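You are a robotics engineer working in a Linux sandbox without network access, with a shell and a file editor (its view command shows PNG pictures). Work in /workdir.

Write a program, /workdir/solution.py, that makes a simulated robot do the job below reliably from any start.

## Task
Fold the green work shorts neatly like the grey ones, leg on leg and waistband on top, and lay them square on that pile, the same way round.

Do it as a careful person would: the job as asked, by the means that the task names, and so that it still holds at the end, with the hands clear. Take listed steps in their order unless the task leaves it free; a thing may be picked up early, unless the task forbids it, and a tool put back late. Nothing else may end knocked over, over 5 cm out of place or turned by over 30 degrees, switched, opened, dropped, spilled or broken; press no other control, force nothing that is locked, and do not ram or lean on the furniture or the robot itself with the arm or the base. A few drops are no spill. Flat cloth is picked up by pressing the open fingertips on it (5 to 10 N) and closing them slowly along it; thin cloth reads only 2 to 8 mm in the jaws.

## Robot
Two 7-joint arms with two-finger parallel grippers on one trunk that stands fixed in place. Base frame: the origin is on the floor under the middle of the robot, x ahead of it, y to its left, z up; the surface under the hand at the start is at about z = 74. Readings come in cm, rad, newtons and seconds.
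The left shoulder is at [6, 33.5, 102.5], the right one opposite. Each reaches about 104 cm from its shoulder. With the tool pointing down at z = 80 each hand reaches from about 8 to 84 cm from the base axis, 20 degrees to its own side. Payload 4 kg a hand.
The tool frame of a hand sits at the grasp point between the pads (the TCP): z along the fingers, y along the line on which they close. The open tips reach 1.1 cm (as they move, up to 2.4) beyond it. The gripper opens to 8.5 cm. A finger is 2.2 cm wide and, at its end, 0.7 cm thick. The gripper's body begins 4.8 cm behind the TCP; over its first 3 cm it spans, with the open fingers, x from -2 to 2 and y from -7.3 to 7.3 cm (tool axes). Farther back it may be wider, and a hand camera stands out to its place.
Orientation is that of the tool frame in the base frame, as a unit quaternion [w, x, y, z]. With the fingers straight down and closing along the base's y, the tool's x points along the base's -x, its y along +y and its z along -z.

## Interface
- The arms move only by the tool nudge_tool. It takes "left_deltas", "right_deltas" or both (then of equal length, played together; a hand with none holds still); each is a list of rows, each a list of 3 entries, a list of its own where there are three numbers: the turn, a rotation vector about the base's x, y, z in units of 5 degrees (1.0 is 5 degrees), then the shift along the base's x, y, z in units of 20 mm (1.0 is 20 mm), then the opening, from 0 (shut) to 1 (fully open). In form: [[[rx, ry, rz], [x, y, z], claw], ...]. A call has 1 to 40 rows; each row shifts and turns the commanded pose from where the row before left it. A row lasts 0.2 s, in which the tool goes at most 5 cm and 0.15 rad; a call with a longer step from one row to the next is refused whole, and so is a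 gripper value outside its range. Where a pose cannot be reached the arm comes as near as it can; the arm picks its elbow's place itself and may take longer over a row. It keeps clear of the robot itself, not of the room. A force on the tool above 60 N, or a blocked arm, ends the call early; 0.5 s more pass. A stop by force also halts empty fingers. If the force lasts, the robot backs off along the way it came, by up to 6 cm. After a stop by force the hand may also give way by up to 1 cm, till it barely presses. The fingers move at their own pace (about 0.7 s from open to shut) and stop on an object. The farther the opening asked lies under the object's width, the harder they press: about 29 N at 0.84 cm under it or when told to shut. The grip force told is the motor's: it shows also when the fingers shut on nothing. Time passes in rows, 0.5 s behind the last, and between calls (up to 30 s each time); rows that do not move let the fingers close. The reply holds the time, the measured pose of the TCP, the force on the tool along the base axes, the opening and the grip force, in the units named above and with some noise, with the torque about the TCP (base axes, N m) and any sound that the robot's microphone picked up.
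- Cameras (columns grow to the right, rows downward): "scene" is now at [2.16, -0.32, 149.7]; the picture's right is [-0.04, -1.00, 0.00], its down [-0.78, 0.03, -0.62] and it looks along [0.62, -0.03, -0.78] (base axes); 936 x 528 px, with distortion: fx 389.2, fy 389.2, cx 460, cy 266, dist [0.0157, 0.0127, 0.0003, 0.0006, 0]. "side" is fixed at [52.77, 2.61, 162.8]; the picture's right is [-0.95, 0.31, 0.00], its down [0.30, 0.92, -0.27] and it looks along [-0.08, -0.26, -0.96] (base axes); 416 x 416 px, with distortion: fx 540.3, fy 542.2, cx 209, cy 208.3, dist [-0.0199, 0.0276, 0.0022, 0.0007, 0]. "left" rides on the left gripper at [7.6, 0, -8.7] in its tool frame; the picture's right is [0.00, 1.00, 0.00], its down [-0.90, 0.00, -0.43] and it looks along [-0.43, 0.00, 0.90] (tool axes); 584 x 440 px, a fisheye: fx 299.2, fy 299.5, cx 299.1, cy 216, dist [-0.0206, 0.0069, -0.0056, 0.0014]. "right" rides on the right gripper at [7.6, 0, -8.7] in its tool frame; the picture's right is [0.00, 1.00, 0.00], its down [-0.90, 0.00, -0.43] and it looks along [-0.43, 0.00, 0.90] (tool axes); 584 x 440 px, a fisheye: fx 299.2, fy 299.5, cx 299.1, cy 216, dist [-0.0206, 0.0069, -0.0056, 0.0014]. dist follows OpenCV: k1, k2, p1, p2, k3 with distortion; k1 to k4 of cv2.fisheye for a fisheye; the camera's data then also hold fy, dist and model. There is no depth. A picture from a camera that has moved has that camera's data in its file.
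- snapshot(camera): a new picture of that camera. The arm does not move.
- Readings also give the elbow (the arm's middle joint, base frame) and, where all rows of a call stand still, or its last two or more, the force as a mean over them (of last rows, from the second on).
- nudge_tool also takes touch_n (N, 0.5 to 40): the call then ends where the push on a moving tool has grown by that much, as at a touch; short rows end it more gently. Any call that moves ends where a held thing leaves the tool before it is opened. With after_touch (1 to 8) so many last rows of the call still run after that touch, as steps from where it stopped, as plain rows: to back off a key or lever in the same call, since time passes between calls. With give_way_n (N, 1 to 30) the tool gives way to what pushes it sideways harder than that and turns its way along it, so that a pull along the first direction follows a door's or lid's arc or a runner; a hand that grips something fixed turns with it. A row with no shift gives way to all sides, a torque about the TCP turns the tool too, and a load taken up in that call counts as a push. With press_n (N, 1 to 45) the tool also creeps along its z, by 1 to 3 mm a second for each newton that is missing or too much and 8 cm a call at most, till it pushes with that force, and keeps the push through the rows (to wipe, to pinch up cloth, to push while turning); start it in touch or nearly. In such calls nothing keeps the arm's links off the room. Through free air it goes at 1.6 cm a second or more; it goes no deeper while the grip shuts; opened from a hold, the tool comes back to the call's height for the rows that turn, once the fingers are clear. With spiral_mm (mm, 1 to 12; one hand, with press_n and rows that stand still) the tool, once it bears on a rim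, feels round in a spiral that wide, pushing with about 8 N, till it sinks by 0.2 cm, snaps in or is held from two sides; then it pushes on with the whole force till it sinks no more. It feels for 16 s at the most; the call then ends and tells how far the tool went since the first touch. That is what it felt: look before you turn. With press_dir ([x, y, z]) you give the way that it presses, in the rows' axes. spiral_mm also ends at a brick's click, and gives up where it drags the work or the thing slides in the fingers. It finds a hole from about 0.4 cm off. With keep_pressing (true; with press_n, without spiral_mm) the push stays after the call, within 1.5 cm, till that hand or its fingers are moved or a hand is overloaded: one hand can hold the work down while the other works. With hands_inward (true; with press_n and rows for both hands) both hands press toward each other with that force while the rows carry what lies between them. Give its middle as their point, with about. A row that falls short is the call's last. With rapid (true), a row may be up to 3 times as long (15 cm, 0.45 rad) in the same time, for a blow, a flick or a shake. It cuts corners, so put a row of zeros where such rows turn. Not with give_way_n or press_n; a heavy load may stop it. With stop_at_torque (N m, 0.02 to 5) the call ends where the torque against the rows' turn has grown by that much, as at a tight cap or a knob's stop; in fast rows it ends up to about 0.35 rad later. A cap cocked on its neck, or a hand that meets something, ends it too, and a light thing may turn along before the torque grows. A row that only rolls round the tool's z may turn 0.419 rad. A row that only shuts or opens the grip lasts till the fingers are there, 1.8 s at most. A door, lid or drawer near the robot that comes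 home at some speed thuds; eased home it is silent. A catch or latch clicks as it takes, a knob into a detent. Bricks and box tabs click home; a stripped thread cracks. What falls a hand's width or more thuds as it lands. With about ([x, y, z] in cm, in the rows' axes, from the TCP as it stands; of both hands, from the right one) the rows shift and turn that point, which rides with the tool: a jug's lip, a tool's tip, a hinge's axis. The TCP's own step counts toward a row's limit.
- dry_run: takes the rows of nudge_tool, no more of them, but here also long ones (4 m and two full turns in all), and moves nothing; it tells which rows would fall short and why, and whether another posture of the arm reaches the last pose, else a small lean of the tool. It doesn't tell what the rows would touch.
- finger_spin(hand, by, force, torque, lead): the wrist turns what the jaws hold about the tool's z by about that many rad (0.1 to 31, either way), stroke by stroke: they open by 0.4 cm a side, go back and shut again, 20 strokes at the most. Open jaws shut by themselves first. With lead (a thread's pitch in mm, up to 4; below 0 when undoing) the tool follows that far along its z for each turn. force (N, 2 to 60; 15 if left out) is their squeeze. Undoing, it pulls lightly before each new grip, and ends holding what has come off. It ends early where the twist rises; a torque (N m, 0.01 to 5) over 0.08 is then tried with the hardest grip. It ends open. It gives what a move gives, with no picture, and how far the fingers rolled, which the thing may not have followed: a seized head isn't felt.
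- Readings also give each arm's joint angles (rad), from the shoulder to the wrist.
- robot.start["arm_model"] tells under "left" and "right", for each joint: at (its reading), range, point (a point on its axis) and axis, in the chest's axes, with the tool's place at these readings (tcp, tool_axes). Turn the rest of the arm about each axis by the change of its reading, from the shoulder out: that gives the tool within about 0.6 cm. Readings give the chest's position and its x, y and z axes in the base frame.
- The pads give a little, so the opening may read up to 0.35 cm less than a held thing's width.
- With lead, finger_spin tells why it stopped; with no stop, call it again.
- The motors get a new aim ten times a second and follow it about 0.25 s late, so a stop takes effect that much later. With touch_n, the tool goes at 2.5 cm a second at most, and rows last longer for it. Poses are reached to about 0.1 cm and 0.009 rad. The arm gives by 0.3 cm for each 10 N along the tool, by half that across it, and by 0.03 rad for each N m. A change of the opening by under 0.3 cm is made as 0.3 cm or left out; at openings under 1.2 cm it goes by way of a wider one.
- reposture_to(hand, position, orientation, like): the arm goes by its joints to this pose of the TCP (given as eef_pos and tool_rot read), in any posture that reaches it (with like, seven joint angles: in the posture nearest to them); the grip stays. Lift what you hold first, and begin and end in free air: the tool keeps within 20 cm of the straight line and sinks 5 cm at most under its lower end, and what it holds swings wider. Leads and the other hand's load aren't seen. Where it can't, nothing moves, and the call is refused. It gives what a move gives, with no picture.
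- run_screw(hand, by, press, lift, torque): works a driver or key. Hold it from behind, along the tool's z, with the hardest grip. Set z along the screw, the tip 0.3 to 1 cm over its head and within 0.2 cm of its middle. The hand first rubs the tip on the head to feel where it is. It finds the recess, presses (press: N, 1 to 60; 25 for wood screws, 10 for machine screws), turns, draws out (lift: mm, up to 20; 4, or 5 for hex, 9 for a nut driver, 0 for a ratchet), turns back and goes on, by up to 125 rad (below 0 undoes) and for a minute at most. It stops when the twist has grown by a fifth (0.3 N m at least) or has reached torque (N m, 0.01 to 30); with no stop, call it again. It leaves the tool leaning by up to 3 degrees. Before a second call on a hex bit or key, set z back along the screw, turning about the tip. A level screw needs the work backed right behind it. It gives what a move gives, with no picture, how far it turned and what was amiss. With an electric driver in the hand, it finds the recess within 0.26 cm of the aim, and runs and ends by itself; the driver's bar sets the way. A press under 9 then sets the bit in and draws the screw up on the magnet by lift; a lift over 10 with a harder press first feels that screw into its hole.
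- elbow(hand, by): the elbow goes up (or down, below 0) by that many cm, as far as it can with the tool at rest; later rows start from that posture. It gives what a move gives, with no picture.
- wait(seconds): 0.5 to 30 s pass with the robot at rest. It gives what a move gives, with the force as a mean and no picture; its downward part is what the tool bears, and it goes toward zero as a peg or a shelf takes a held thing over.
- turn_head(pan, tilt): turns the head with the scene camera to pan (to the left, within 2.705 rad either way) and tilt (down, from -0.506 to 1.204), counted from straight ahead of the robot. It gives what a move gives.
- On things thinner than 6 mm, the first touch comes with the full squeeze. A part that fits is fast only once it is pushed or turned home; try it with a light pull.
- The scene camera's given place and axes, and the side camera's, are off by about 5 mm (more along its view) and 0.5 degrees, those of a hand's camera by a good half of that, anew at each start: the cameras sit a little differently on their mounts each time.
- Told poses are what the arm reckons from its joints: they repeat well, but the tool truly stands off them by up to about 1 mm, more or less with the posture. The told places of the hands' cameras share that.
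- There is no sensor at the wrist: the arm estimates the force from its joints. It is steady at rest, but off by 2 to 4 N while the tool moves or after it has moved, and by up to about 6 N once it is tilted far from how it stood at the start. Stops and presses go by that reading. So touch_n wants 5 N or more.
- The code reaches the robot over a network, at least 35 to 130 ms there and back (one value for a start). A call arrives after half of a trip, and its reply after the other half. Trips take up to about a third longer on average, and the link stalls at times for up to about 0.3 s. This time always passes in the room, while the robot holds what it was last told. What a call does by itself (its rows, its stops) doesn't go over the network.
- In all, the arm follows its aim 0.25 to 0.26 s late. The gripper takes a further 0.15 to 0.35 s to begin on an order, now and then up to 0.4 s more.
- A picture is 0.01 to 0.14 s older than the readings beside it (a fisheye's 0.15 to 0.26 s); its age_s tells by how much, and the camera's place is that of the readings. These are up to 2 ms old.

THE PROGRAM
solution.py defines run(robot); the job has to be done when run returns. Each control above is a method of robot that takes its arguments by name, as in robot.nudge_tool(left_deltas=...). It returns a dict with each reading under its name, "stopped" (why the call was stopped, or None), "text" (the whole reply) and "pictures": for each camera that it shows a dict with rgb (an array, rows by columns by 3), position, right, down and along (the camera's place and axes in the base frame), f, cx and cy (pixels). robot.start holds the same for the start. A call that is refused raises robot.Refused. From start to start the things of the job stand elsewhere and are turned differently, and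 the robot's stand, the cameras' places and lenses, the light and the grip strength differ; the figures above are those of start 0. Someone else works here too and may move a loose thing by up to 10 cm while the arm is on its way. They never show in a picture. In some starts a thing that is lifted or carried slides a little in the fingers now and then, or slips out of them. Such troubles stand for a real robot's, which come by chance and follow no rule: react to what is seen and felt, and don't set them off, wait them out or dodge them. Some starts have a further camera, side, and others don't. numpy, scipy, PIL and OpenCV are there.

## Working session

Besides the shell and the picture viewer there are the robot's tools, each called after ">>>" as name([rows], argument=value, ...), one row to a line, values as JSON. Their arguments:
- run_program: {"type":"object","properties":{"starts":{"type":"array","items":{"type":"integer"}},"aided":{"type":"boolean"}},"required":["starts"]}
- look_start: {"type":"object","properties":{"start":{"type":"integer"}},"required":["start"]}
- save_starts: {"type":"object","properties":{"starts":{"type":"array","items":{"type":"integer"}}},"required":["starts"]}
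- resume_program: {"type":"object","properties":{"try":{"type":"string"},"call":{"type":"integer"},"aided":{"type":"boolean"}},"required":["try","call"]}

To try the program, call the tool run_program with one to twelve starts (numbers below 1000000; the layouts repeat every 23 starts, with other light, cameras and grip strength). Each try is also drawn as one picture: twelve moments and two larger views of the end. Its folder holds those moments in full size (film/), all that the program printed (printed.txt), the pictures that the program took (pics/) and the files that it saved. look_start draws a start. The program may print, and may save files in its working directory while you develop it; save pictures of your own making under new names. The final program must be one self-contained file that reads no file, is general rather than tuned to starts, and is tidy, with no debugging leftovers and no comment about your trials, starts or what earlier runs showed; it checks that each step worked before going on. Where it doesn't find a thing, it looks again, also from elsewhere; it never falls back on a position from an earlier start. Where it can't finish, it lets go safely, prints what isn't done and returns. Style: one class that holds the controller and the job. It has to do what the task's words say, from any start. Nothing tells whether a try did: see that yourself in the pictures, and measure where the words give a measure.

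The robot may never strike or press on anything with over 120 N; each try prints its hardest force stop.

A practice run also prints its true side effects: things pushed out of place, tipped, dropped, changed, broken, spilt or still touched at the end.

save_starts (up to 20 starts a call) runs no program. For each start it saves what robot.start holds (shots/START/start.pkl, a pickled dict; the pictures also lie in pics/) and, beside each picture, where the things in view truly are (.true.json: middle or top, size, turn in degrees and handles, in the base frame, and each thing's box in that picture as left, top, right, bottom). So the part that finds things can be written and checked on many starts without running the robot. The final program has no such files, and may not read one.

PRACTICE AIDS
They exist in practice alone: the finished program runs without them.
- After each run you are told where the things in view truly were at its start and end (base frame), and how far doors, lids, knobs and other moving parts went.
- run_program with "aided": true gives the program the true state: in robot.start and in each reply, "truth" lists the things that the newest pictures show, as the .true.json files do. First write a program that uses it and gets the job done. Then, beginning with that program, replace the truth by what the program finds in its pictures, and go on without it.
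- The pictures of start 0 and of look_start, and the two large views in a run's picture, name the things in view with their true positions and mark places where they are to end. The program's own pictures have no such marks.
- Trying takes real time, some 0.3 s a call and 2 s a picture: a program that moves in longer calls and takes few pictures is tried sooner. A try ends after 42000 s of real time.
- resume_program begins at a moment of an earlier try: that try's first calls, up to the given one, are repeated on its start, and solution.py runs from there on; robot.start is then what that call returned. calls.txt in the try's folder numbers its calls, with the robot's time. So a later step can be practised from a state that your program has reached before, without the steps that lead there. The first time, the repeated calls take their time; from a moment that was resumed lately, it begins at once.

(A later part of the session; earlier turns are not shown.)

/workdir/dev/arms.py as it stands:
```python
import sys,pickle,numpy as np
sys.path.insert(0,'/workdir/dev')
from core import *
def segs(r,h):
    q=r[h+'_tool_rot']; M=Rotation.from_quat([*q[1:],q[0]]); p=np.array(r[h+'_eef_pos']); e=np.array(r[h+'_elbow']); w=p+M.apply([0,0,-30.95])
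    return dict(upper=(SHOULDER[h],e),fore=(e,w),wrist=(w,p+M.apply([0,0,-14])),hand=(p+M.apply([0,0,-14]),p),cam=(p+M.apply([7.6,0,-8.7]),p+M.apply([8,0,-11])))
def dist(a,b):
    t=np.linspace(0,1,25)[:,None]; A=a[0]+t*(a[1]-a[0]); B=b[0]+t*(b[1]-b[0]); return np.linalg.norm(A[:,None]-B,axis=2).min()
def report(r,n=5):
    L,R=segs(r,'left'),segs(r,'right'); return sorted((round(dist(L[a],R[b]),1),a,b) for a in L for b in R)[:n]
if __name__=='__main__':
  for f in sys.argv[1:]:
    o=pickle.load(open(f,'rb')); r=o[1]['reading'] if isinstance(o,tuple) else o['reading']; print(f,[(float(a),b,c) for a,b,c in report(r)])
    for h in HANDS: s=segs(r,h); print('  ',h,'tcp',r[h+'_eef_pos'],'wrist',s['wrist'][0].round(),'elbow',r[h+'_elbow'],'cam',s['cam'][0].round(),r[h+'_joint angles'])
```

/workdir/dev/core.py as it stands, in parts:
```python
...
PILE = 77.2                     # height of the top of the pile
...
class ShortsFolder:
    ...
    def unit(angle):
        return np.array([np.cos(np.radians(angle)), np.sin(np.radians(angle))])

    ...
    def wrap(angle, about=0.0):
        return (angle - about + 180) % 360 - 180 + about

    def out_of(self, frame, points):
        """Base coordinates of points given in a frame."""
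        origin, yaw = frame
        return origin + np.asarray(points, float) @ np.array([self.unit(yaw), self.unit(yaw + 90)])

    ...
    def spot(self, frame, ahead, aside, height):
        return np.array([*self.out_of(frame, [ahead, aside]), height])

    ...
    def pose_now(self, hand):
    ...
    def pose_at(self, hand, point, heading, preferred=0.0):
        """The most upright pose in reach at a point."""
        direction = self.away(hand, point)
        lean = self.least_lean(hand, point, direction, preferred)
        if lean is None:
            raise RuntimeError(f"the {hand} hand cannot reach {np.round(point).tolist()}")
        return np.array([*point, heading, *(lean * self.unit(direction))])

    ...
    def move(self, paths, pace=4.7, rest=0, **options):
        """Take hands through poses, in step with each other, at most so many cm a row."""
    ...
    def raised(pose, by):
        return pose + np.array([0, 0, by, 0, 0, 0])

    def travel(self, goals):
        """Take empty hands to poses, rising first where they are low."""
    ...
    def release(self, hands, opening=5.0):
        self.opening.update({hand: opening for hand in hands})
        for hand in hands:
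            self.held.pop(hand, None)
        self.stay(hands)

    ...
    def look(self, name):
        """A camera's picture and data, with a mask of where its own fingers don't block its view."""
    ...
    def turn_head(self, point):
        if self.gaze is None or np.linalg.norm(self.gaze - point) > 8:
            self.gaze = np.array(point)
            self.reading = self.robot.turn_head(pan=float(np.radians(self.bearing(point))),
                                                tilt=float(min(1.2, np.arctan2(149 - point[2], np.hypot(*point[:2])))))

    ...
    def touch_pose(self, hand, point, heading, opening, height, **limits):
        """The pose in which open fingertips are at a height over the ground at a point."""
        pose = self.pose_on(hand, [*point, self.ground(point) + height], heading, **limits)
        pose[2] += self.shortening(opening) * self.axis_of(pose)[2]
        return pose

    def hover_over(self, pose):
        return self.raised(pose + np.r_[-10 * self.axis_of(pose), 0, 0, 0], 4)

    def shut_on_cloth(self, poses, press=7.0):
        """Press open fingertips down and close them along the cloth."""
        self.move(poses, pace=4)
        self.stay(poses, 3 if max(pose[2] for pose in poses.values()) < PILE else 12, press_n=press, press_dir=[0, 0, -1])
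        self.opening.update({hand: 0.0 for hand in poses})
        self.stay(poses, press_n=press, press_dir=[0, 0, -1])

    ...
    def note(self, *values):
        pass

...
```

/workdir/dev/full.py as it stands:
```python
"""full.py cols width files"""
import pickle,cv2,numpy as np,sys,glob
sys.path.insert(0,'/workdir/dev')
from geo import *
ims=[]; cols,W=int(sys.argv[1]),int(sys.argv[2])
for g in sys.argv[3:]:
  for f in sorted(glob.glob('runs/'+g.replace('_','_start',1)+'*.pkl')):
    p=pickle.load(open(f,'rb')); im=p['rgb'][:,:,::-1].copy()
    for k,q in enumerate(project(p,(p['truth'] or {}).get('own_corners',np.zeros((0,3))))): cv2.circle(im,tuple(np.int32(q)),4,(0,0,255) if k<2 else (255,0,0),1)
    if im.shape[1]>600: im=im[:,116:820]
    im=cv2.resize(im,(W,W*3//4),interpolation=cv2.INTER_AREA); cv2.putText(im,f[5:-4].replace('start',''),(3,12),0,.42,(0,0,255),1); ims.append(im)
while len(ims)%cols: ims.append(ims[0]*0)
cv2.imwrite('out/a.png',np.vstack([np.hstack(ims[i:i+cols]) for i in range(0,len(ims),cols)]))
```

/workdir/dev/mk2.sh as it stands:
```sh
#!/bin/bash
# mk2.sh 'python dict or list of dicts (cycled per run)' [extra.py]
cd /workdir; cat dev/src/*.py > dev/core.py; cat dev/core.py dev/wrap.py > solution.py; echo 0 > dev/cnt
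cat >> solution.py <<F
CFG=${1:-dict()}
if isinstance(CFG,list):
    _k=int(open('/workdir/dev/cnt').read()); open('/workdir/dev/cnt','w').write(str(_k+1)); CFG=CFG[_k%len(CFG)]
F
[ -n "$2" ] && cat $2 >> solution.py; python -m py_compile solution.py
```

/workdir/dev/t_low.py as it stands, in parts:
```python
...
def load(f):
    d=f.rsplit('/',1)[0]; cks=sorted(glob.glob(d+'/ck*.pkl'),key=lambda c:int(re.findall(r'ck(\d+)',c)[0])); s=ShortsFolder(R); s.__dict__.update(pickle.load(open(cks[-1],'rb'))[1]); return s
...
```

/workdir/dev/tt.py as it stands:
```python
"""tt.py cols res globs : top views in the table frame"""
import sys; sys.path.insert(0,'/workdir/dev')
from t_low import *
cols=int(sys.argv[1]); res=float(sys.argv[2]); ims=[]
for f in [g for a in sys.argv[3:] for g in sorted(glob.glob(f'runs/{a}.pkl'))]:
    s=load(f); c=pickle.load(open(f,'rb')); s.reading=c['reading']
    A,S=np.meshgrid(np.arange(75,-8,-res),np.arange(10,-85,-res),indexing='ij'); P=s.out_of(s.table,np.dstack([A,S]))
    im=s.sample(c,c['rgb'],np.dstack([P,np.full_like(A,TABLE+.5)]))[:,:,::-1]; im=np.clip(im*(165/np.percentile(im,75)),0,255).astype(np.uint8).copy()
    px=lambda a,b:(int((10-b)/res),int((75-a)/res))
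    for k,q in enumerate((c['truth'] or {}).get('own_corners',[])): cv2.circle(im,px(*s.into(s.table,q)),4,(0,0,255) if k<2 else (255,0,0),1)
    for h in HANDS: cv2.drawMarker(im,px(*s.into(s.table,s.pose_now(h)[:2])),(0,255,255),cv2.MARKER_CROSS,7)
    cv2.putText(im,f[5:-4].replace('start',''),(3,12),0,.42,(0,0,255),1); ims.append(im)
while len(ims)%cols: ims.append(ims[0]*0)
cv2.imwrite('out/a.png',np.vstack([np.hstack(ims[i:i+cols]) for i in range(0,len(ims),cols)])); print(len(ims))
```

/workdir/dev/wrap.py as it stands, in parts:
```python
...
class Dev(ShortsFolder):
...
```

View /workdir/out/a.png

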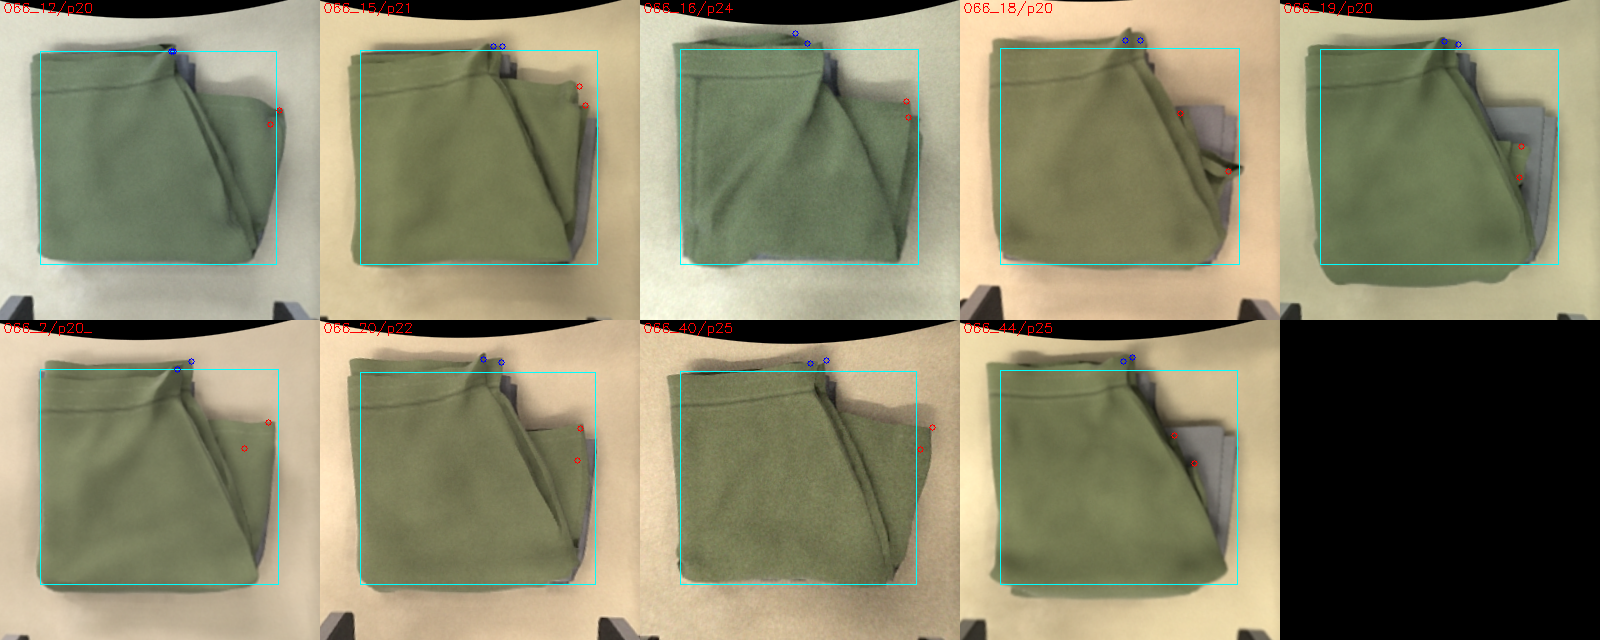

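```bash
cd /workdir && sed -n '/take_middle at/,/stretch at call 114/p' runs/066_start10/log.txt | cut -c1-300; python dev/arms.py runs/066_start10/ck97.pkl runs/066_start10/ck100.pkl; python - <<'E'
import pickle
print(pickle.load(open('/workdir/runs/066_start10/ck100.pkl','rb'))[1]['reading']['text'])
E
python dev/tt.py 6 0.33 '066_start28/p*scene_take_apex' '066_start31/p*_take_[lwa]*'; python dev/t_cls.py '066_start31' '066_start19' '066_start28'| sort -k24
```

```text
== take_middle at call 92 t=186
   # middle [-10.0, 20.0, 57.4] [20.0, 20.0, 33.1]
  93 t=188/2411  r [68.3, -14.8, 81.5] F[-2, 1, 0] g8.0  
  94 t=192/2417  l [46.3, -20.7, 81.5] F[-2, -2, 0] g8.0  
  95 t=193/2427  l [46.2, -20.8, 76.7] F[-2, 1, 0] g8.0 r [68.2, -14.8, 76.6] F[0, 0, -2] g8.0  
  96 t=194/2447 P l [46.2, -20.8, 75.9] F[-4, 1, 5] g8.08 r [68.3, -14.8, 75.9] F[-1, 0, 6] g8.12  
  97 t=198/2521 P l [46.6, -20.8, 77.0] F[3, 3, 8] g0.96 r [68.3, -14.7, 77.0] F[-3, 0, 9] g1.0  
== lay_on_pile at call 97 t=198
   # swing 0 2 [4.0, -2.9]
  98 t=198/2541  l [46.3, -20.7, 81.2] F[1, 2, -1] g0.84 r [68.0, -14.9, 81.3] F[-4, 0, -3] g0.88  
  99 t=205/2652  l [78.6, -39.4, 103.2] F[1, 0, -4] g0.76 r [84.5, -60.9, 107.6] F[-2, 4, 0] g0.72  
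  100 t=207/2678  l [78.6, -39.3, 103.4] F[1, -1, -3] g0.76 r [84.5, -60.8, 107.4] F[-1, 2, 1] g0.72 stopped in row 4 (left hand): the arm was blocked; the commanded pose is now the measured one 
!! FAIL a move fell 2 cm short (stopped in row 4 (left hand): the arm was blocked; the commanded pose is now the measured one)
== recover at call 100 t=207
== take_lowest at call 100 t=207
  101 t=208/2695  l [78.6, -39.2, 103.4] F[-2, 1, -3] g5.04  
  102 t=213/2745  l [38.7, 23.3, 102.4] F[0, -1, 2] g5.04  
  103 t=218/2811  r [70.6, 0.9, 146.8] F[-2, 3, -5] g0.72  
  104 t=219/2824   
  105 snap p24 scene [[74.8, -3.1, 131.4], [75.8, -0.3, 129.1], [82.8, -1.6, 122.5], [85.0, -0.4, 125.8]] 147.3
  106 t=224/2896  r [55.4, -42.6, 94.4] F[-1, 0, -2] g0.68  
  107 t=226/2912   
  108 snap p25 scene [[49.7, -44.1, 77.6], [52.7, -43.5, 74.4], [69.9, -34.5, 74.2], [71.4, -36.5, 74.9]] 95.4
  109 t=230/2957  l [65.6, -14.5, 89.3] F[-2, 1, 1] g5.04  
  110 snap p26 left [[49.8, -44.1, 77.5], [52.8, -43.4, 74.4], [69.9, -34.5, 74.2], [71.4, -36.5, 74.9]] 95.4
   # tip [64.6, -19.8] [64.2, -19.2] -112.4
  111 t=231/2977  l [63.6, -19.7, 82.1] F[-3, 2, 0] g5.04  
  112 t=232/2989  l [63.7, -19.6, 77.0] F[-1, 0, 1] g5.04  
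  113 t=233/3001 P l [63.7, -19.6, 76.5] F[-2, 0, 0] g5.04  
  114 t=235/3031 P l [63.7, -19.8, 76.7] F[-4, 1, 7] g1.08  
== stretch at call 114 t=235
runs/066_start10/ck97.pkl [(13.9, 'cam', 'wrist'), (14.3, 'cam', 'hand'), (18.0, 'fore', 'upper'), (18.3, 'fore', 'fore'), (18.3, 'wrist', 'fore')]
   left tcp [46.65, -20.78, 76.99] wrist [ 36. -22. 106.] elbow [20.31, -0.9, 123.0] cam [ 51. -20.  88.] [1.187, 1.058, 0.255, 1.108, 0.147, 0.862, -1.312]
   right tcp [68.34, -14.71, 77.05] wrist [ 60. -22. 106.] elbow [39.8, -32.48, 127.5] cam [ 72. -12.  88.] [0.031, 0.939, -0.316, 1.447, 0.188, 0.469, 0.339]
runs/066_start10/ck100.pkl [(22.3, 'hand', 'hand'), (23.2, 'cam', 'wrist'), (23.3, 'cam', 'hand'), (24.2, 'hand', 'wrist'), (27.2, 'cam', 'fore')]
   left tcp [78.59, -39.3, 103.35] wrist [ 57. -18. 108.] elbow [35.41, 4.72, 112.79] cam [ 70. -37. 110.] [0.778, 1.323, -0.009, 0.407, 0.384, -0.012, 0.332]
   right tcp [84.5, -60.85, 107.43] wrist [ 67. -55. 132.] elbow [36.99, -44.39, 128.6] cam [ 83. -65. 118.] [-0.337, 0.902, 0.026, 0.562, -0.03, 1.016, -0.611]
clock: 206.9
left_eef_pos: [78.59, -39.3, 103.35]
left_tool_rot: [0.027, 0.556, -0.514, 0.653]
left_wrist_force: [0.7, -0.8, -2.9]
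left_mean force: [-0.5, -0.03, -2.89]
left_moment: [-0.01, -0.09, -0.14]
left_finger_gap: 0.76
left_grip_force: 16.2
left_joint angles: [0.778, 1.323, -0.009, 0.407, 0.384, -0.012, 0.332]
left_elbow: [35.41, 4.72, 112.79]
right_eef_pos: [84.5, -60.85, 107.43]
right_tool_rot: [-0.047, 0.838, -0.438, 0.321]
right_wrist_force: [-1.0, 2.5, 0.9]
right_mean force: [-2.25, 4.29, -0.77]
right_moment: [0.2, 0.34, -0.01]
right_finger_gap: 0.72
right_grip_force: 16.3
right_joint angles: [-0.337, 0.902, 0.026, 0.562, -0.03, 1.016, -0.611]
right_elbow: [36.99, -44.39, 128.6]
left joints allow a turn about the tool's z of: [5.411, -6.283]
right joints allow a turn about the tool's z of: [2.618, -3.84]
chest position: [0.01, 0.01, 102.49]
chest axes: [[1.0, 0.0, -0.0001], [0.0, 1.0, 0.0], [0.0001, 0.0, 1.0]]
head pan, tilt: [-0.19, 0.569]
stops so far: 1
stopped in row 4 (left hand): the arm was blocked; the commanded pose is now the measured one
30
n HH         1    1 span 43 sag  15.5 L   52 M   53 R   54 max   54 at  -18 cen   0.2 a  1769 066_start31/p31_
n HH         2    5 span 43 sag  16.5 L   40 M   32 R   22 max   46 at   18 cen  15.1 a   946 066_start28/p23_
n diag       1    1 span 43 sag  11.5 L   45 M   27 R   26 max   45 at   10 cen  13.6 a  1270 066_start28/p14_
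n diag       1    1 span 43 sag  12.5 L   46 M   26 R   26 max   47 at    8 cen  13.8 a  1298 066_start28/p09_
n diag       1    2 span 43 sag   5.0 L   36 M   26 R   24 max   46 at   19 cen  17.1 a  1107 066_start19/p34_
n diag       1    3 span 43 sag  11.5 L   50 M   26 R   28 max   50 at   10 cen  13.3 a  1415 066_start19/p09_
n diag       1    5 span 43 sag  11.5 L   42 M   42 R   24 max   46 at   20 cen  12.6 a  1278 066_start28/p19_
n diagR      2    1 span 43 sag  17.5 L   22 M   32 R   42 max   42 at  -18 cen -15.0 a  1010 066_start28/p28_
n seam       1    1 span 43 sag  -1.0 L   52 M   54 R   20 max   54 at   -0 cen   7.5 a  1525 066_start19/p12_
n xHH       13    3 span 43 sag  16.0 L   40 M   44 R   36 max   44 at   -8 cen   4.3 a  1269 066_start31/p17_
n xHH       13    7 span 43 sag  14.5 L   38 M   38 R   38 max   38 at   20 cen   3.7 a  1166 066_start31/p13_
n xdiag     10    1 span 43 sag   9.5 L   56 M   50 R   19 max   58 at   16 cen  11.7 a  1386 066_start31/p34_
n xdiag     12    7 span 43 sag   3.5 L   44 M   30 R   20 max   44 at   14 cen  14.6 a  1162 066_start31/p09_
n xdiag     16    2 span 43 sag   6.0 L   61 M   54 R   17 max   64 at    8 cen  10.2 a  1541 066_start31/p20_
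n xdiagR    13    4 span 43 sag   7.0 L   24 M   40 R   44 max   44 at  -14 cen  -6.1 a  1319 066_start19/p27_
n xseam     14   13 span 42 sag   0.5 L   46 M   38 R   26 max   50 at    6 cen   7.6 a  1337 066_start31/p23_
```

View /workdir/out/a.png

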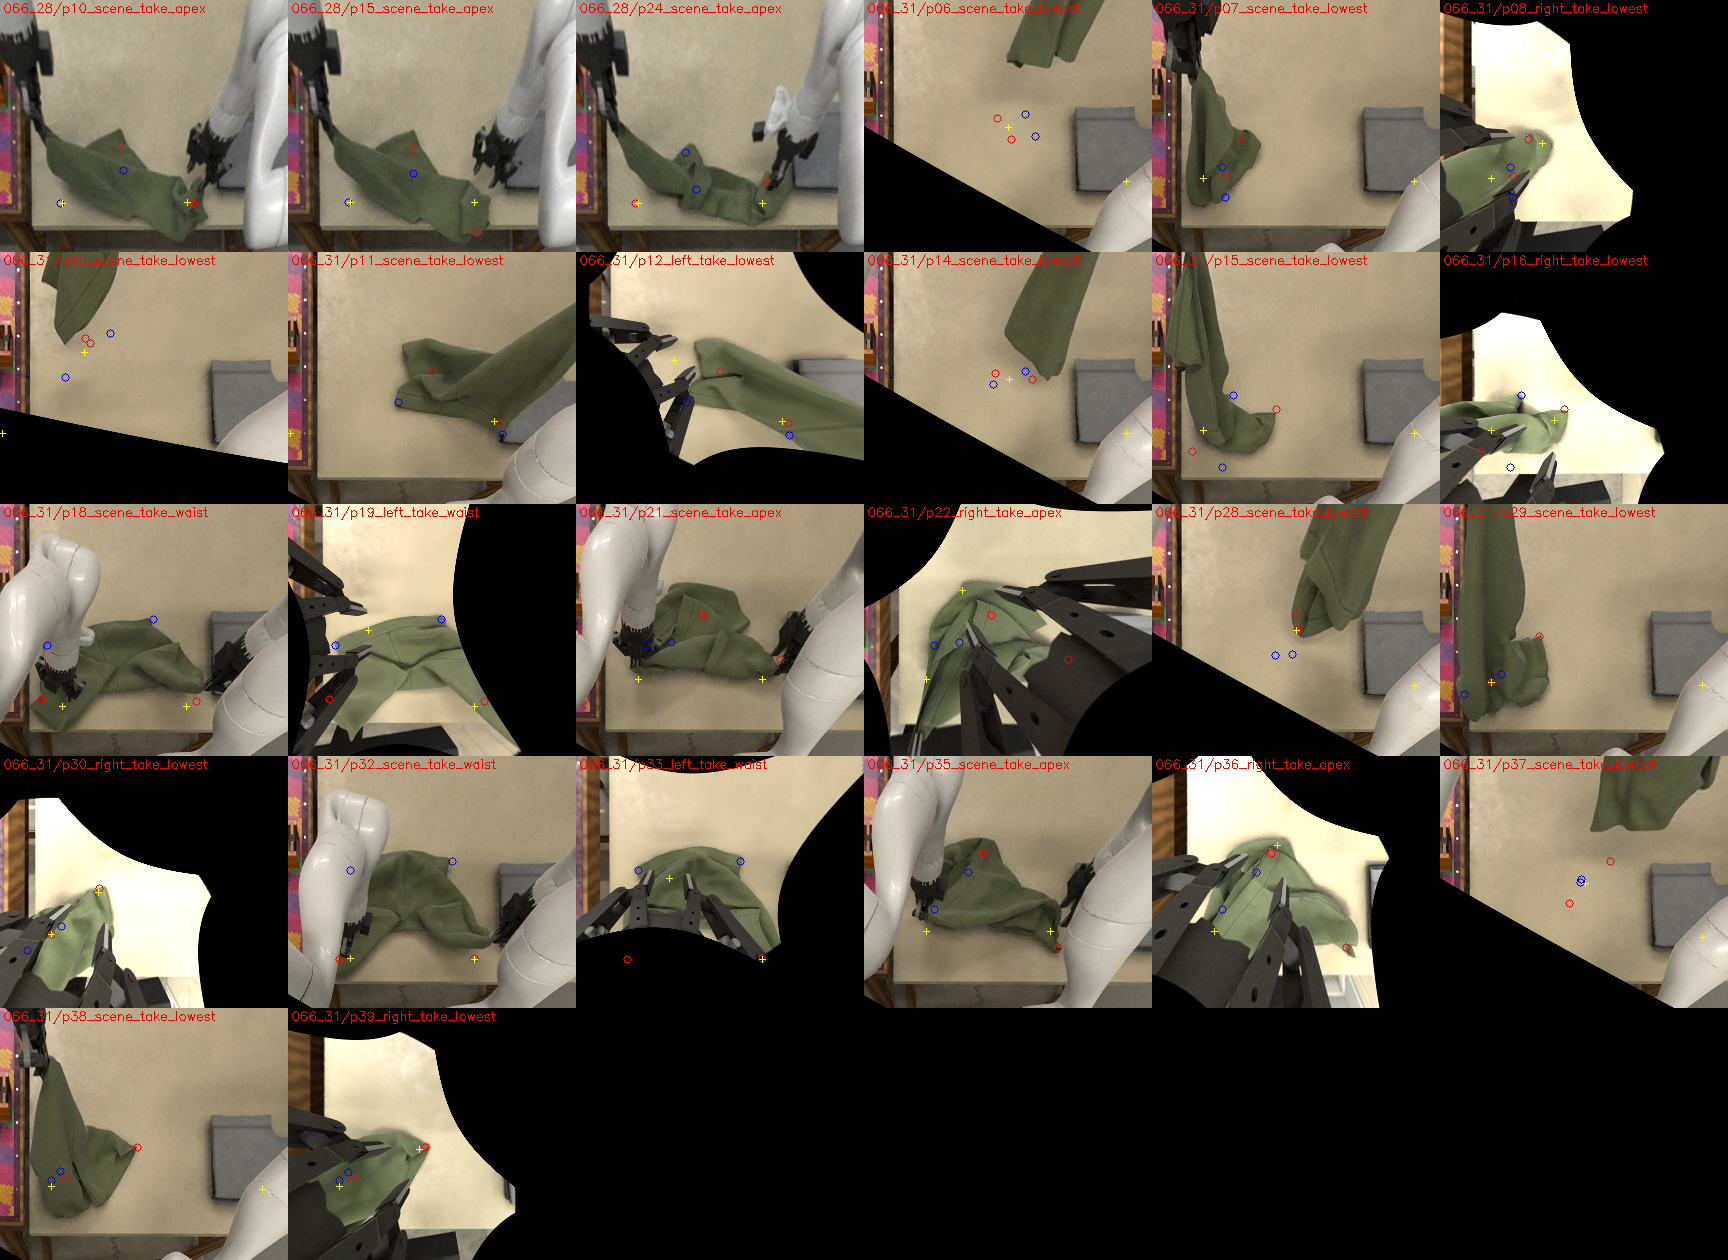

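```bash
cd /workdir && for d in 066_start19 066_start44 066_start20 066_start2 065_start45 065_start21 064_start22 066_start18; do echo $d; sed -n '/lay_on_pile at/,/check_pile at/p' runs/$d/log.txt | grep -E "^  [0-9]+ t=.* l " | cut -c1-260 | sed -n '2,4p'; python dev/arms.py runs/$d/p*lay_on_pile.pkl | sed -n 2,3p; done
```

```text
066_start19
  80 t=171/2294  l [54.1, -57.6, 105.3] F[1, -2, 0] g0.48 r [56.9, -77.5, 112.4] F[0, 1, -1] g0.68  
  83 t=177/2447  l [31.0, -58.0, 81.9] F[1, -2, -1] g0.48 r [27.3, -78.6, 82.8] F[0, 1, 1] g0.68  
  84 t=179/2484  l [31.1, -57.9, 81.9] F[1, -1, 0] g3.48 r [27.3, -78.5, 82.8] F[-1, 0, 0] g3.48  
   left tcp [54.08, -57.65, 105.3] wrist [ 39. -31. 109.] elbow [25.0, -3.0, 113.08] cam [ 44. -54. 109.] [1.1, 1.314, 0.073, 0.382, -0.175, 0.0, 1.292]
   right tcp [56.88, -77.48, 112.34] wrist [ 49. -70. 141.] elbow [27.91, -47.98, 135.1] cam [ 58. -82. 123.] [-0.579, 0.677, 0.368, 0.716, -0.251, 1.429, -0.209]
066_start44
  98 t=196/2728  l [57.1, -56.2, 103.8] F[3, -3, -2] g0.67 r [55.3, -78.0, 108.9] F[1, 2, -2] g0.67  
  99 t=197/2750  l [57.6, -56.0, 105.4] F[2, -5, -6] g0.67 r [55.0, -78.0, 108.8] F[2, 3, -1] g0.67  
  102 t=203/2849  l [34.0, -52.3, 83.4] F[0, -3, -1] g0.64 r [29.5, -74.4, 82.3] F[2, 2, -2] g0.67  
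   left tcp [57.58, -56.04, 104.98] wrist [ 42. -29. 108.] elbow [27.51, -1.93, 112.22] cam [ 48. -52. 111.] [1.033, 1.339, -0.065, 0.361, -0.178, -0.026, 1.108]
   right tcp [54.96, -77.99, 108.78] wrist [ 49. -73. 139.] elbow [28.1, -49.4, 134.31] cam [ 56. -83. 119.] [-0.616, 0.707, 0.36, 0.75, -0.265, 1.449, -0.354]
066_start20
  83 t=166/2281  l [65.2, -51.1, 104.4] F[2, 0, 0] g0.59 r [65.2, -73.6, 108.2] F[-1, -1, -3] g0.68  
  86 t=172/2412  l [41.4, -50.4, 82.2] F[2, 0, 1] g0.59 r [40.4, -73.2, 82.2] F[0, 0, 0] g0.68  
  87 t=173/2443  l [41.5, -50.4, 82.2] F[1, 1, 1] g3.48 r [40.5, -73.2, 82.0] F[-2, 0, 0] g3.48  
   left tcp [65.17, -51.07, 104.5] wrist [ 48. -26. 108.] elbow [30.09, 0.01, 112.41] cam [ 55. -48. 110.] [0.953, 1.333, -0.009, 0.377, 0.175, -0.028, 0.833]
   right tcp [65.14, -73.65, 108.12] wrist [ 57. -68. 137.] elbow [34.19, -47.19, 130.29] cam [ 64. -79. 118.] [-0.447, 0.84, 0.586, 0.565, -0.482, 1.475, -0.689]
066_start2
  80 t=173/2413  l [55.9, -55.4, 105.5] F[0, 2, -1] g0.76 r [56.3, -77.7, 107.5] F[1, 2, 0] g0.69  
  83 t=178/2541  l [32.2, -54.6, 81.3] F[0, -1, 1] g0.73 r [31.7, -77.1, 81.9] F[2, 0, 2] g0.69  
  84 t=180/2570  l [32.2, -54.6, 81.3] F[0, 0, 0] g3.53 r [31.7, -77.2, 81.9] F[1, 0, 2] g3.46  
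   left tcp [55.94, -55.39, 105.44] wrist [ 41. -29. 109.] elbow [26.31, -1.49, 115.59] cam [ 46. -52. 110.] [1.052, 1.255, -0.009, 0.513, 0.023, -0.07, 1.07]
   right tcp [56.34, -77.7, 107.55] wrist [ 51. -73. 138.] elbow [28.63, -50.6, 133.29] cam [ 56. -84. 117.] [-0.642, 0.745, 0.244, 0.698, -0.18, 1.463, -0.642]
065_start45
  82 t=168/1881  l [60.6, -53.9, 104.9] F[0, 1, 0] g0.44 r [66.3, -74.8, 111.7] F[0, 2, -2] g0.71  
  85 t=175/2015  l [37.7, -57.9, 81.9] F[0, 0, -2] g0.44 r [38.5, -80.7, 82.7] F[1, 1, 0] g0.68  
  86 t=176/2035  l [37.7, -57.9, 82.0] F[0, 0, -1] g3.57 r [38.5, -80.7, 82.6] F[1, 1, 0] g3.54  
   left tcp [60.62, -53.93, 104.97] wrist [ 44. -28. 109.] elbow [27.8, -1.39, 112.99] cam [ 51. -51. 110.] [1.019, 1.318, 0.047, 0.379, -0.028, 0.003, 1.028]
   right tcp [66.3, -74.75, 111.7] wrist [ 56. -67. 140.] elbow [31.99, -48.5, 131.7] cam [ 66. -79. 122.] [-0.518, 0.799, 0.321, 0.522, -0.257, 1.414, -0.497]
065_start21
  98 t=200/2229  l [56.4, -56.4, 105.2] F[-1, -3, -6] g0.64 r [54.3, -78.0, 108.4] F[1, 1, -2] g0.68  
  101 t=206/2369  l [32.8, -51.9, 81.5] F[0, -1, -1] g0.64 r [28.7, -73.2, 82.1] F[4, -1, 4] g0.68  
  102 t=208/2420  l [32.8, -51.8, 81.4] F[1, -3, 0] g3.56 r [28.7, -73.2, 81.9] F[1, -1, 1] g3.48  
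   left tcp [56.33, -56.44, 105.4] wrist [ 41. -30. 109.] elbow [25.6, -2.69, 113.19] cam [ 46. -53. 109.] [1.082, 1.312, 0.129, 0.393, 0.665, -0.023, 0.443]
   right tcp [54.28, -78.0, 108.36] wrist [ 49. -73. 138.] elbow [30.09, -47.99, 133.6] cam [ 54. -84. 118.] [-0.534, 0.731, 0.588, 0.756, -0.414, 1.489, -0.485]
064_start22
  82 t=176/2884  l [60.3, -54.2, 103.9] F[-2, -3, -3] g0.45 r [63.2, -77.0, 107.2] F[1, 1, -2] g0.6  
  85 t=182/3016  l [38.1, -56.6, 82.1] F[1, -1, -2] g0.45 r [37.9, -79.5, 81.9] F[2, 1, 1] g0.6  
  86 t=183/3050  l [38.1, -56.6, 82.2] F[1, -1, -2] g4.95 r [37.9, -79.5, 81.9] F[2, 0, 0] g4.95  
   left tcp [60.29, -54.21, 103.96] wrist [ 44. -28. 108.] elbow [28.7, -1.01, 112.29] cam [ 50. -51. 107.] [0.997, 1.337, -0.105, 0.382, 2.553, 0.031, -1.131]
   right tcp [63.19, -76.99, 107.25] wrist [ 55. -71. 136.] elbow [28.42, -55.49, 130.09] cam [ 61. -83. 117.] [-0.77, 0.86, -0.445, 0.555, 0.38, 1.433, -0.929]
066_start18
  80 t=174/2438  l [90.7, 7.6, 106.6] F[0, 1, -2] g0.89 r [102.8, -9.9, 106.2] F[2, 1, 0] g0.65  
  83 t=179/2565  l [70.2, -7.9, 81.9] F[3, 0, 0] g0.84 r [82.2, -25.2, 81.9] F[1, 2, 1] g0.65  
  84 t=181/2592  l [70.2, -7.9, 81.8] F[0, 0, 0] g3.55 r [82.2, -25.2, 81.8] F[0, 0, 2] g3.55  
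   left tcp [90.69, 7.56, 106.64] wrist [ 69.  14. 128.] elbow [40.7, 27.01, 125.48] cam [ 85.   2. 116.] [0.188, 0.998, -0.428, 0.539, 0.463, 0.841, 0.86]
   right tcp [102.74, -9.92, 106.19] wrist [ 74. -16. 115.] elbow [43.28, -22.61, 119.1] cam [ 97. -16. 114.] [0.286, 1.162, 0.208, 0.545, -0.454, 0.169, -0.391]
```

```bash
cd /workdir && cat > dev/x_one.py <<'E'
def take_middle(s):
    out=s.leg[1]+90; pt=s.out_of(s.leg,[s.pile['length']-1,12.5]); s.opening['right']=8.4
    pose=s.touch_pose('right',pt,out,8.4,6.0,give=0,reverse=99); s.note('pose',pose)
    s.travel({'right':pose}); s.shut_on_cloth({'right':s.raised(pose,-5)},8.0); s.held={'right':out-180-pose[3]}
    pile=s.pile['frame']; over=s.out_of(pile,[33,-12.8]); L=np.linalg.norm(pose[4:])
    P_=lambda p,z,h: np.array([*p,z,h,*(L*s.unit(h))])
    h0=pose[3]; h1=h0+s.wrap(pile[1]-90-out)
    s.move({'right':[P_(pt,80,h0),s.pose_at('right',[*(pt+.2*(over-pt)),102],h0+.2*(h1-h0)),s.pose_at('right',[*over,105],h1)]},pace=3,rest=3)
    s.turn_head(np.array([*over,80])); s.look('scene')
    s.move({'right':[s.pose_at('right',s.spot(pile,4+a,-12.8,PILE+z),h1) for a,z in ((29,24.3),(21,16.5),(7.7,9.8),(0,2.3))]},pace=3)
    s.release(['right'],3.5); s.move({'right':s.hover_over(s.pose_now('right'))})
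    return s.check_pile
Dev.take_middle=take_middle
E
bash dev/mk2.sh "dict({'try':'066_start19'},call=73,step='take_middle')" dev/x_one.py
```

```text
(no output)
```

>>> resume_program(try="066_start19", call=73, aided=true)

```text
start 19: the program ran to its end; ended at 178 s after 14 calls; force stops 0; side effects: none; picture: runs/067_start19/film.png
truly, at the start (base frame, cm): green shorts middle [51.5, -25.6, 77.3], its own corners (two of the hem, then the upper outer ends) [[47.5, -22.9, 74.1], [43.6, -34.0, 74.1], [53.2, -39.4, 74.4], [61.2, -26.5, 74.3]], the middle of its top edge [50.7, -33.5, 74.1], 18% lying open; notched end middle [53.6, 15.2, 82.5], turned -104.0 degrees; folded grey shorts middle [38.1, -73.6, 76.4], turned -103.0 degrees; folded grey shorts middle [35.9, -74.6, 74.8], turned -105.0 degrees; plain end middle [54.8, 19.9, 82.5], turned -104.0 degrees; sample box middle [71.7, 11.2, 82.6], turned -104.0 degrees
truly, at the end (base frame, cm): green shorts middle [38.8, -70.6, 78.9], its own corners (two of the hem, then the upper outer ends) [[47.1, -75.7, 77.4], [44.2, -73.0, 77.3], [50.1, -80.6, 80.4], [49.4, -80.8, 78.4]], the middle of its top edge [55.9, -65.1, 78.2], 24% lying open; notched end middle [53.6, 15.2, 82.5], turned -104.0 degrees; plain end middle [54.8, 19.9, 82.5], turned -104.0 degrees; folded grey shorts middle [38.1, -73.6, 76.4], turned -103.0 degrees; sample box middle [71.7, 11.2, 82.6], turned -104.0 degrees; folded grey shorts middle [35.9, -74.6, 74.8], turned -105.0 degrees; plywood back middle [60.6, 37.1, 81.1], turned -104.0 degrees
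```

```bash
cd /workdir; cat runs/067_start19/log.txt | cut -c1-200; python dev/full.py 2 700 067_19/p01 067_19/p02
```

```text
== take_middle at call 73 t=0
   # pose [48.3, -31.9, 78.7, 8.6, 0.0, 0.0]
  74 t=152/3  r [48.3, -32.0, 81.1] F[-1, 0, 2] g8.53  
  75 t=154/10  r [48.4, -31.8, 76.2] F[-1, 0, 1] g8.53  
  76 t=156/24 P r [48.4, -31.8, 75.7] F[0, 0, 2] g8.44  
  77 t=159/60 P r [48.5, -31.8, 76.8] F[-1, -1, 10] g1.32  
  78 t=165/124  r [57.2, -75.0, 106.9] F[0, -1, -1] g0.68  
  79 t=166/139   
  80 snap p01 scene [[51.8, -75.9, 82.2], [50.1, -73.4, 83.9], [62.0, -85.2, 83.6], [59.1, -84.3, 82.3]] 108.2
  81 t=170/187  r [29.6, -68.8, 81.9] F[1, 0, 2] g0.72  
  82 t=171/203  r [29.5, -68.8, 81.9] F[0, 1, 0] g3.52  
  83 t=172/215  r [29.6, -68.7, 95.9] F[-1, 0, 0] g3.52  
== check_pile at call 83 t=172
  84 t=174/218  r [29.6, -73.7, 102.4] F[-1, 0, 0] g3.52  
  85 t=177/221  r [34.9, -69.4, 106.4] F[-1, -1, 0] g8.53  
  86 snap p02 right [[47.1, -75.7, 77.4], [44.2, -73.0, 77.3], [50.1, -80.6, 80.4], [49.4, -80.8, 78.4]] 82.3
   # final [1.4, -0.4] -2.4 26.5 25.0 5.7 edges [[0.2, 4.3], [1.2, -0.2]] out 1.2 579.4
!! FAIL the shorts don't lie square on the pile
  87 snap p03 scene [[47.1, -75.7, 77.4], [44.2, -73.0, 77.3], [50.1, -80.6, 80.4], [49.4, -80.8, 78.4]] 82.3
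END
```

View /workdir/out/a.png

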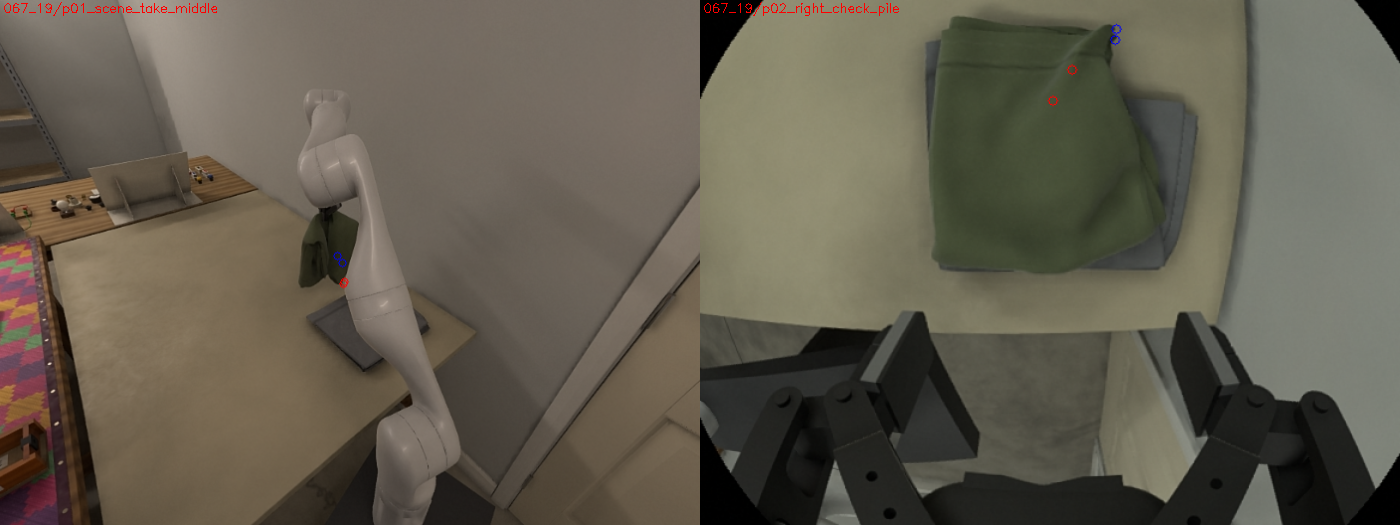

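```bash
cd /workdir && sed -i "s/,12.5\])/,CFG['out']])/; s/-12.8/-CFG['out']-.3/g" dev/x_one.py && bash dev/mk2.sh "[dict({'try':'066_start19'},call=73,step='take_middle',out=o) for o in (16.5,19.5)]" dev/x_one.py
```

```text
(no output)
```

>>> resume_program(try="066_start19", call=73, aided=true)

```text
start 19: the program ran to its end; ended at 179 s after 14 calls; force stops 0; side effects: none; picture: runs/068_start19/film.png
truly, at the start (base frame, cm): green shorts middle [51.5, -25.6, 77.3], its own corners (two of the hem, then the upper outer ends) [[47.5, -22.9, 74.1], [43.6, -34.0, 74.1], [53.2, -39.4, 74.4], [61.2, -26.5, 74.3]], the middle of its top edge [50.7, -33.5, 74.1], 18% lying open; notched end middle [53.6, 15.2, 82.5], turned -104.0 degrees; folded grey shorts middle [38.1, -73.6, 76.4], turned -103.0 degrees; folded grey shorts middle [35.9, -74.6, 74.8], turned -105.0 degrees; plain end middle [54.8, 19.9, 82.5], turned -104.0 degrees; sample box middle [71.7, 11.2, 82.6], turned -104.0 degrees
truly, at the end (base frame, cm): green shorts middle [38.8, -73.8, 78.8], its own corners (two of the hem, then the upper outer ends) [[44.0, -85.8, 77.2], [40.4, -79.2, 77.4], [48.5, -84.2, 79.5], [47.8, -84.5, 77.4]], the middle of its top edge [56.8, -69.5, 77.3], 26% lying open; notched end middle [53.6, 15.2, 82.5], turned -104.0 degrees; plain end middle [54.8, 19.9, 82.5], turned -104.0 degrees; folded grey shorts middle [38.1, -73.6, 76.4], turned -103.0 degrees; sample box middle [71.7, 11.2, 82.6], turned -104.0 degrees; folded grey shorts middle [35.9, -74.6, 74.8], turned -105.0 degrees; plywood back middle [60.6, 37.1, 81.1], turned -104.0 degrees
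```

```bash
cd /workdir; grep -E "final| P " runs/068_start19/log.txt | cut -c1-200; python dev/full.py 2 700 068_19/p01 068_19/p02
```

```text
  76 t=156/19 P r [52.4, -31.3, 75.6] F[-1, -1, 7] g8.28  
  77 t=159/55 P r [52.4, -31.0, 76.9] F[-1, 3, 9] g0.88  
   # final [6.4, -0.5] -17.3 25.0 26.4 -29.3 edges [[-0.4, 1.5], [2.2, -3.2]] out 1.7 615.2
```

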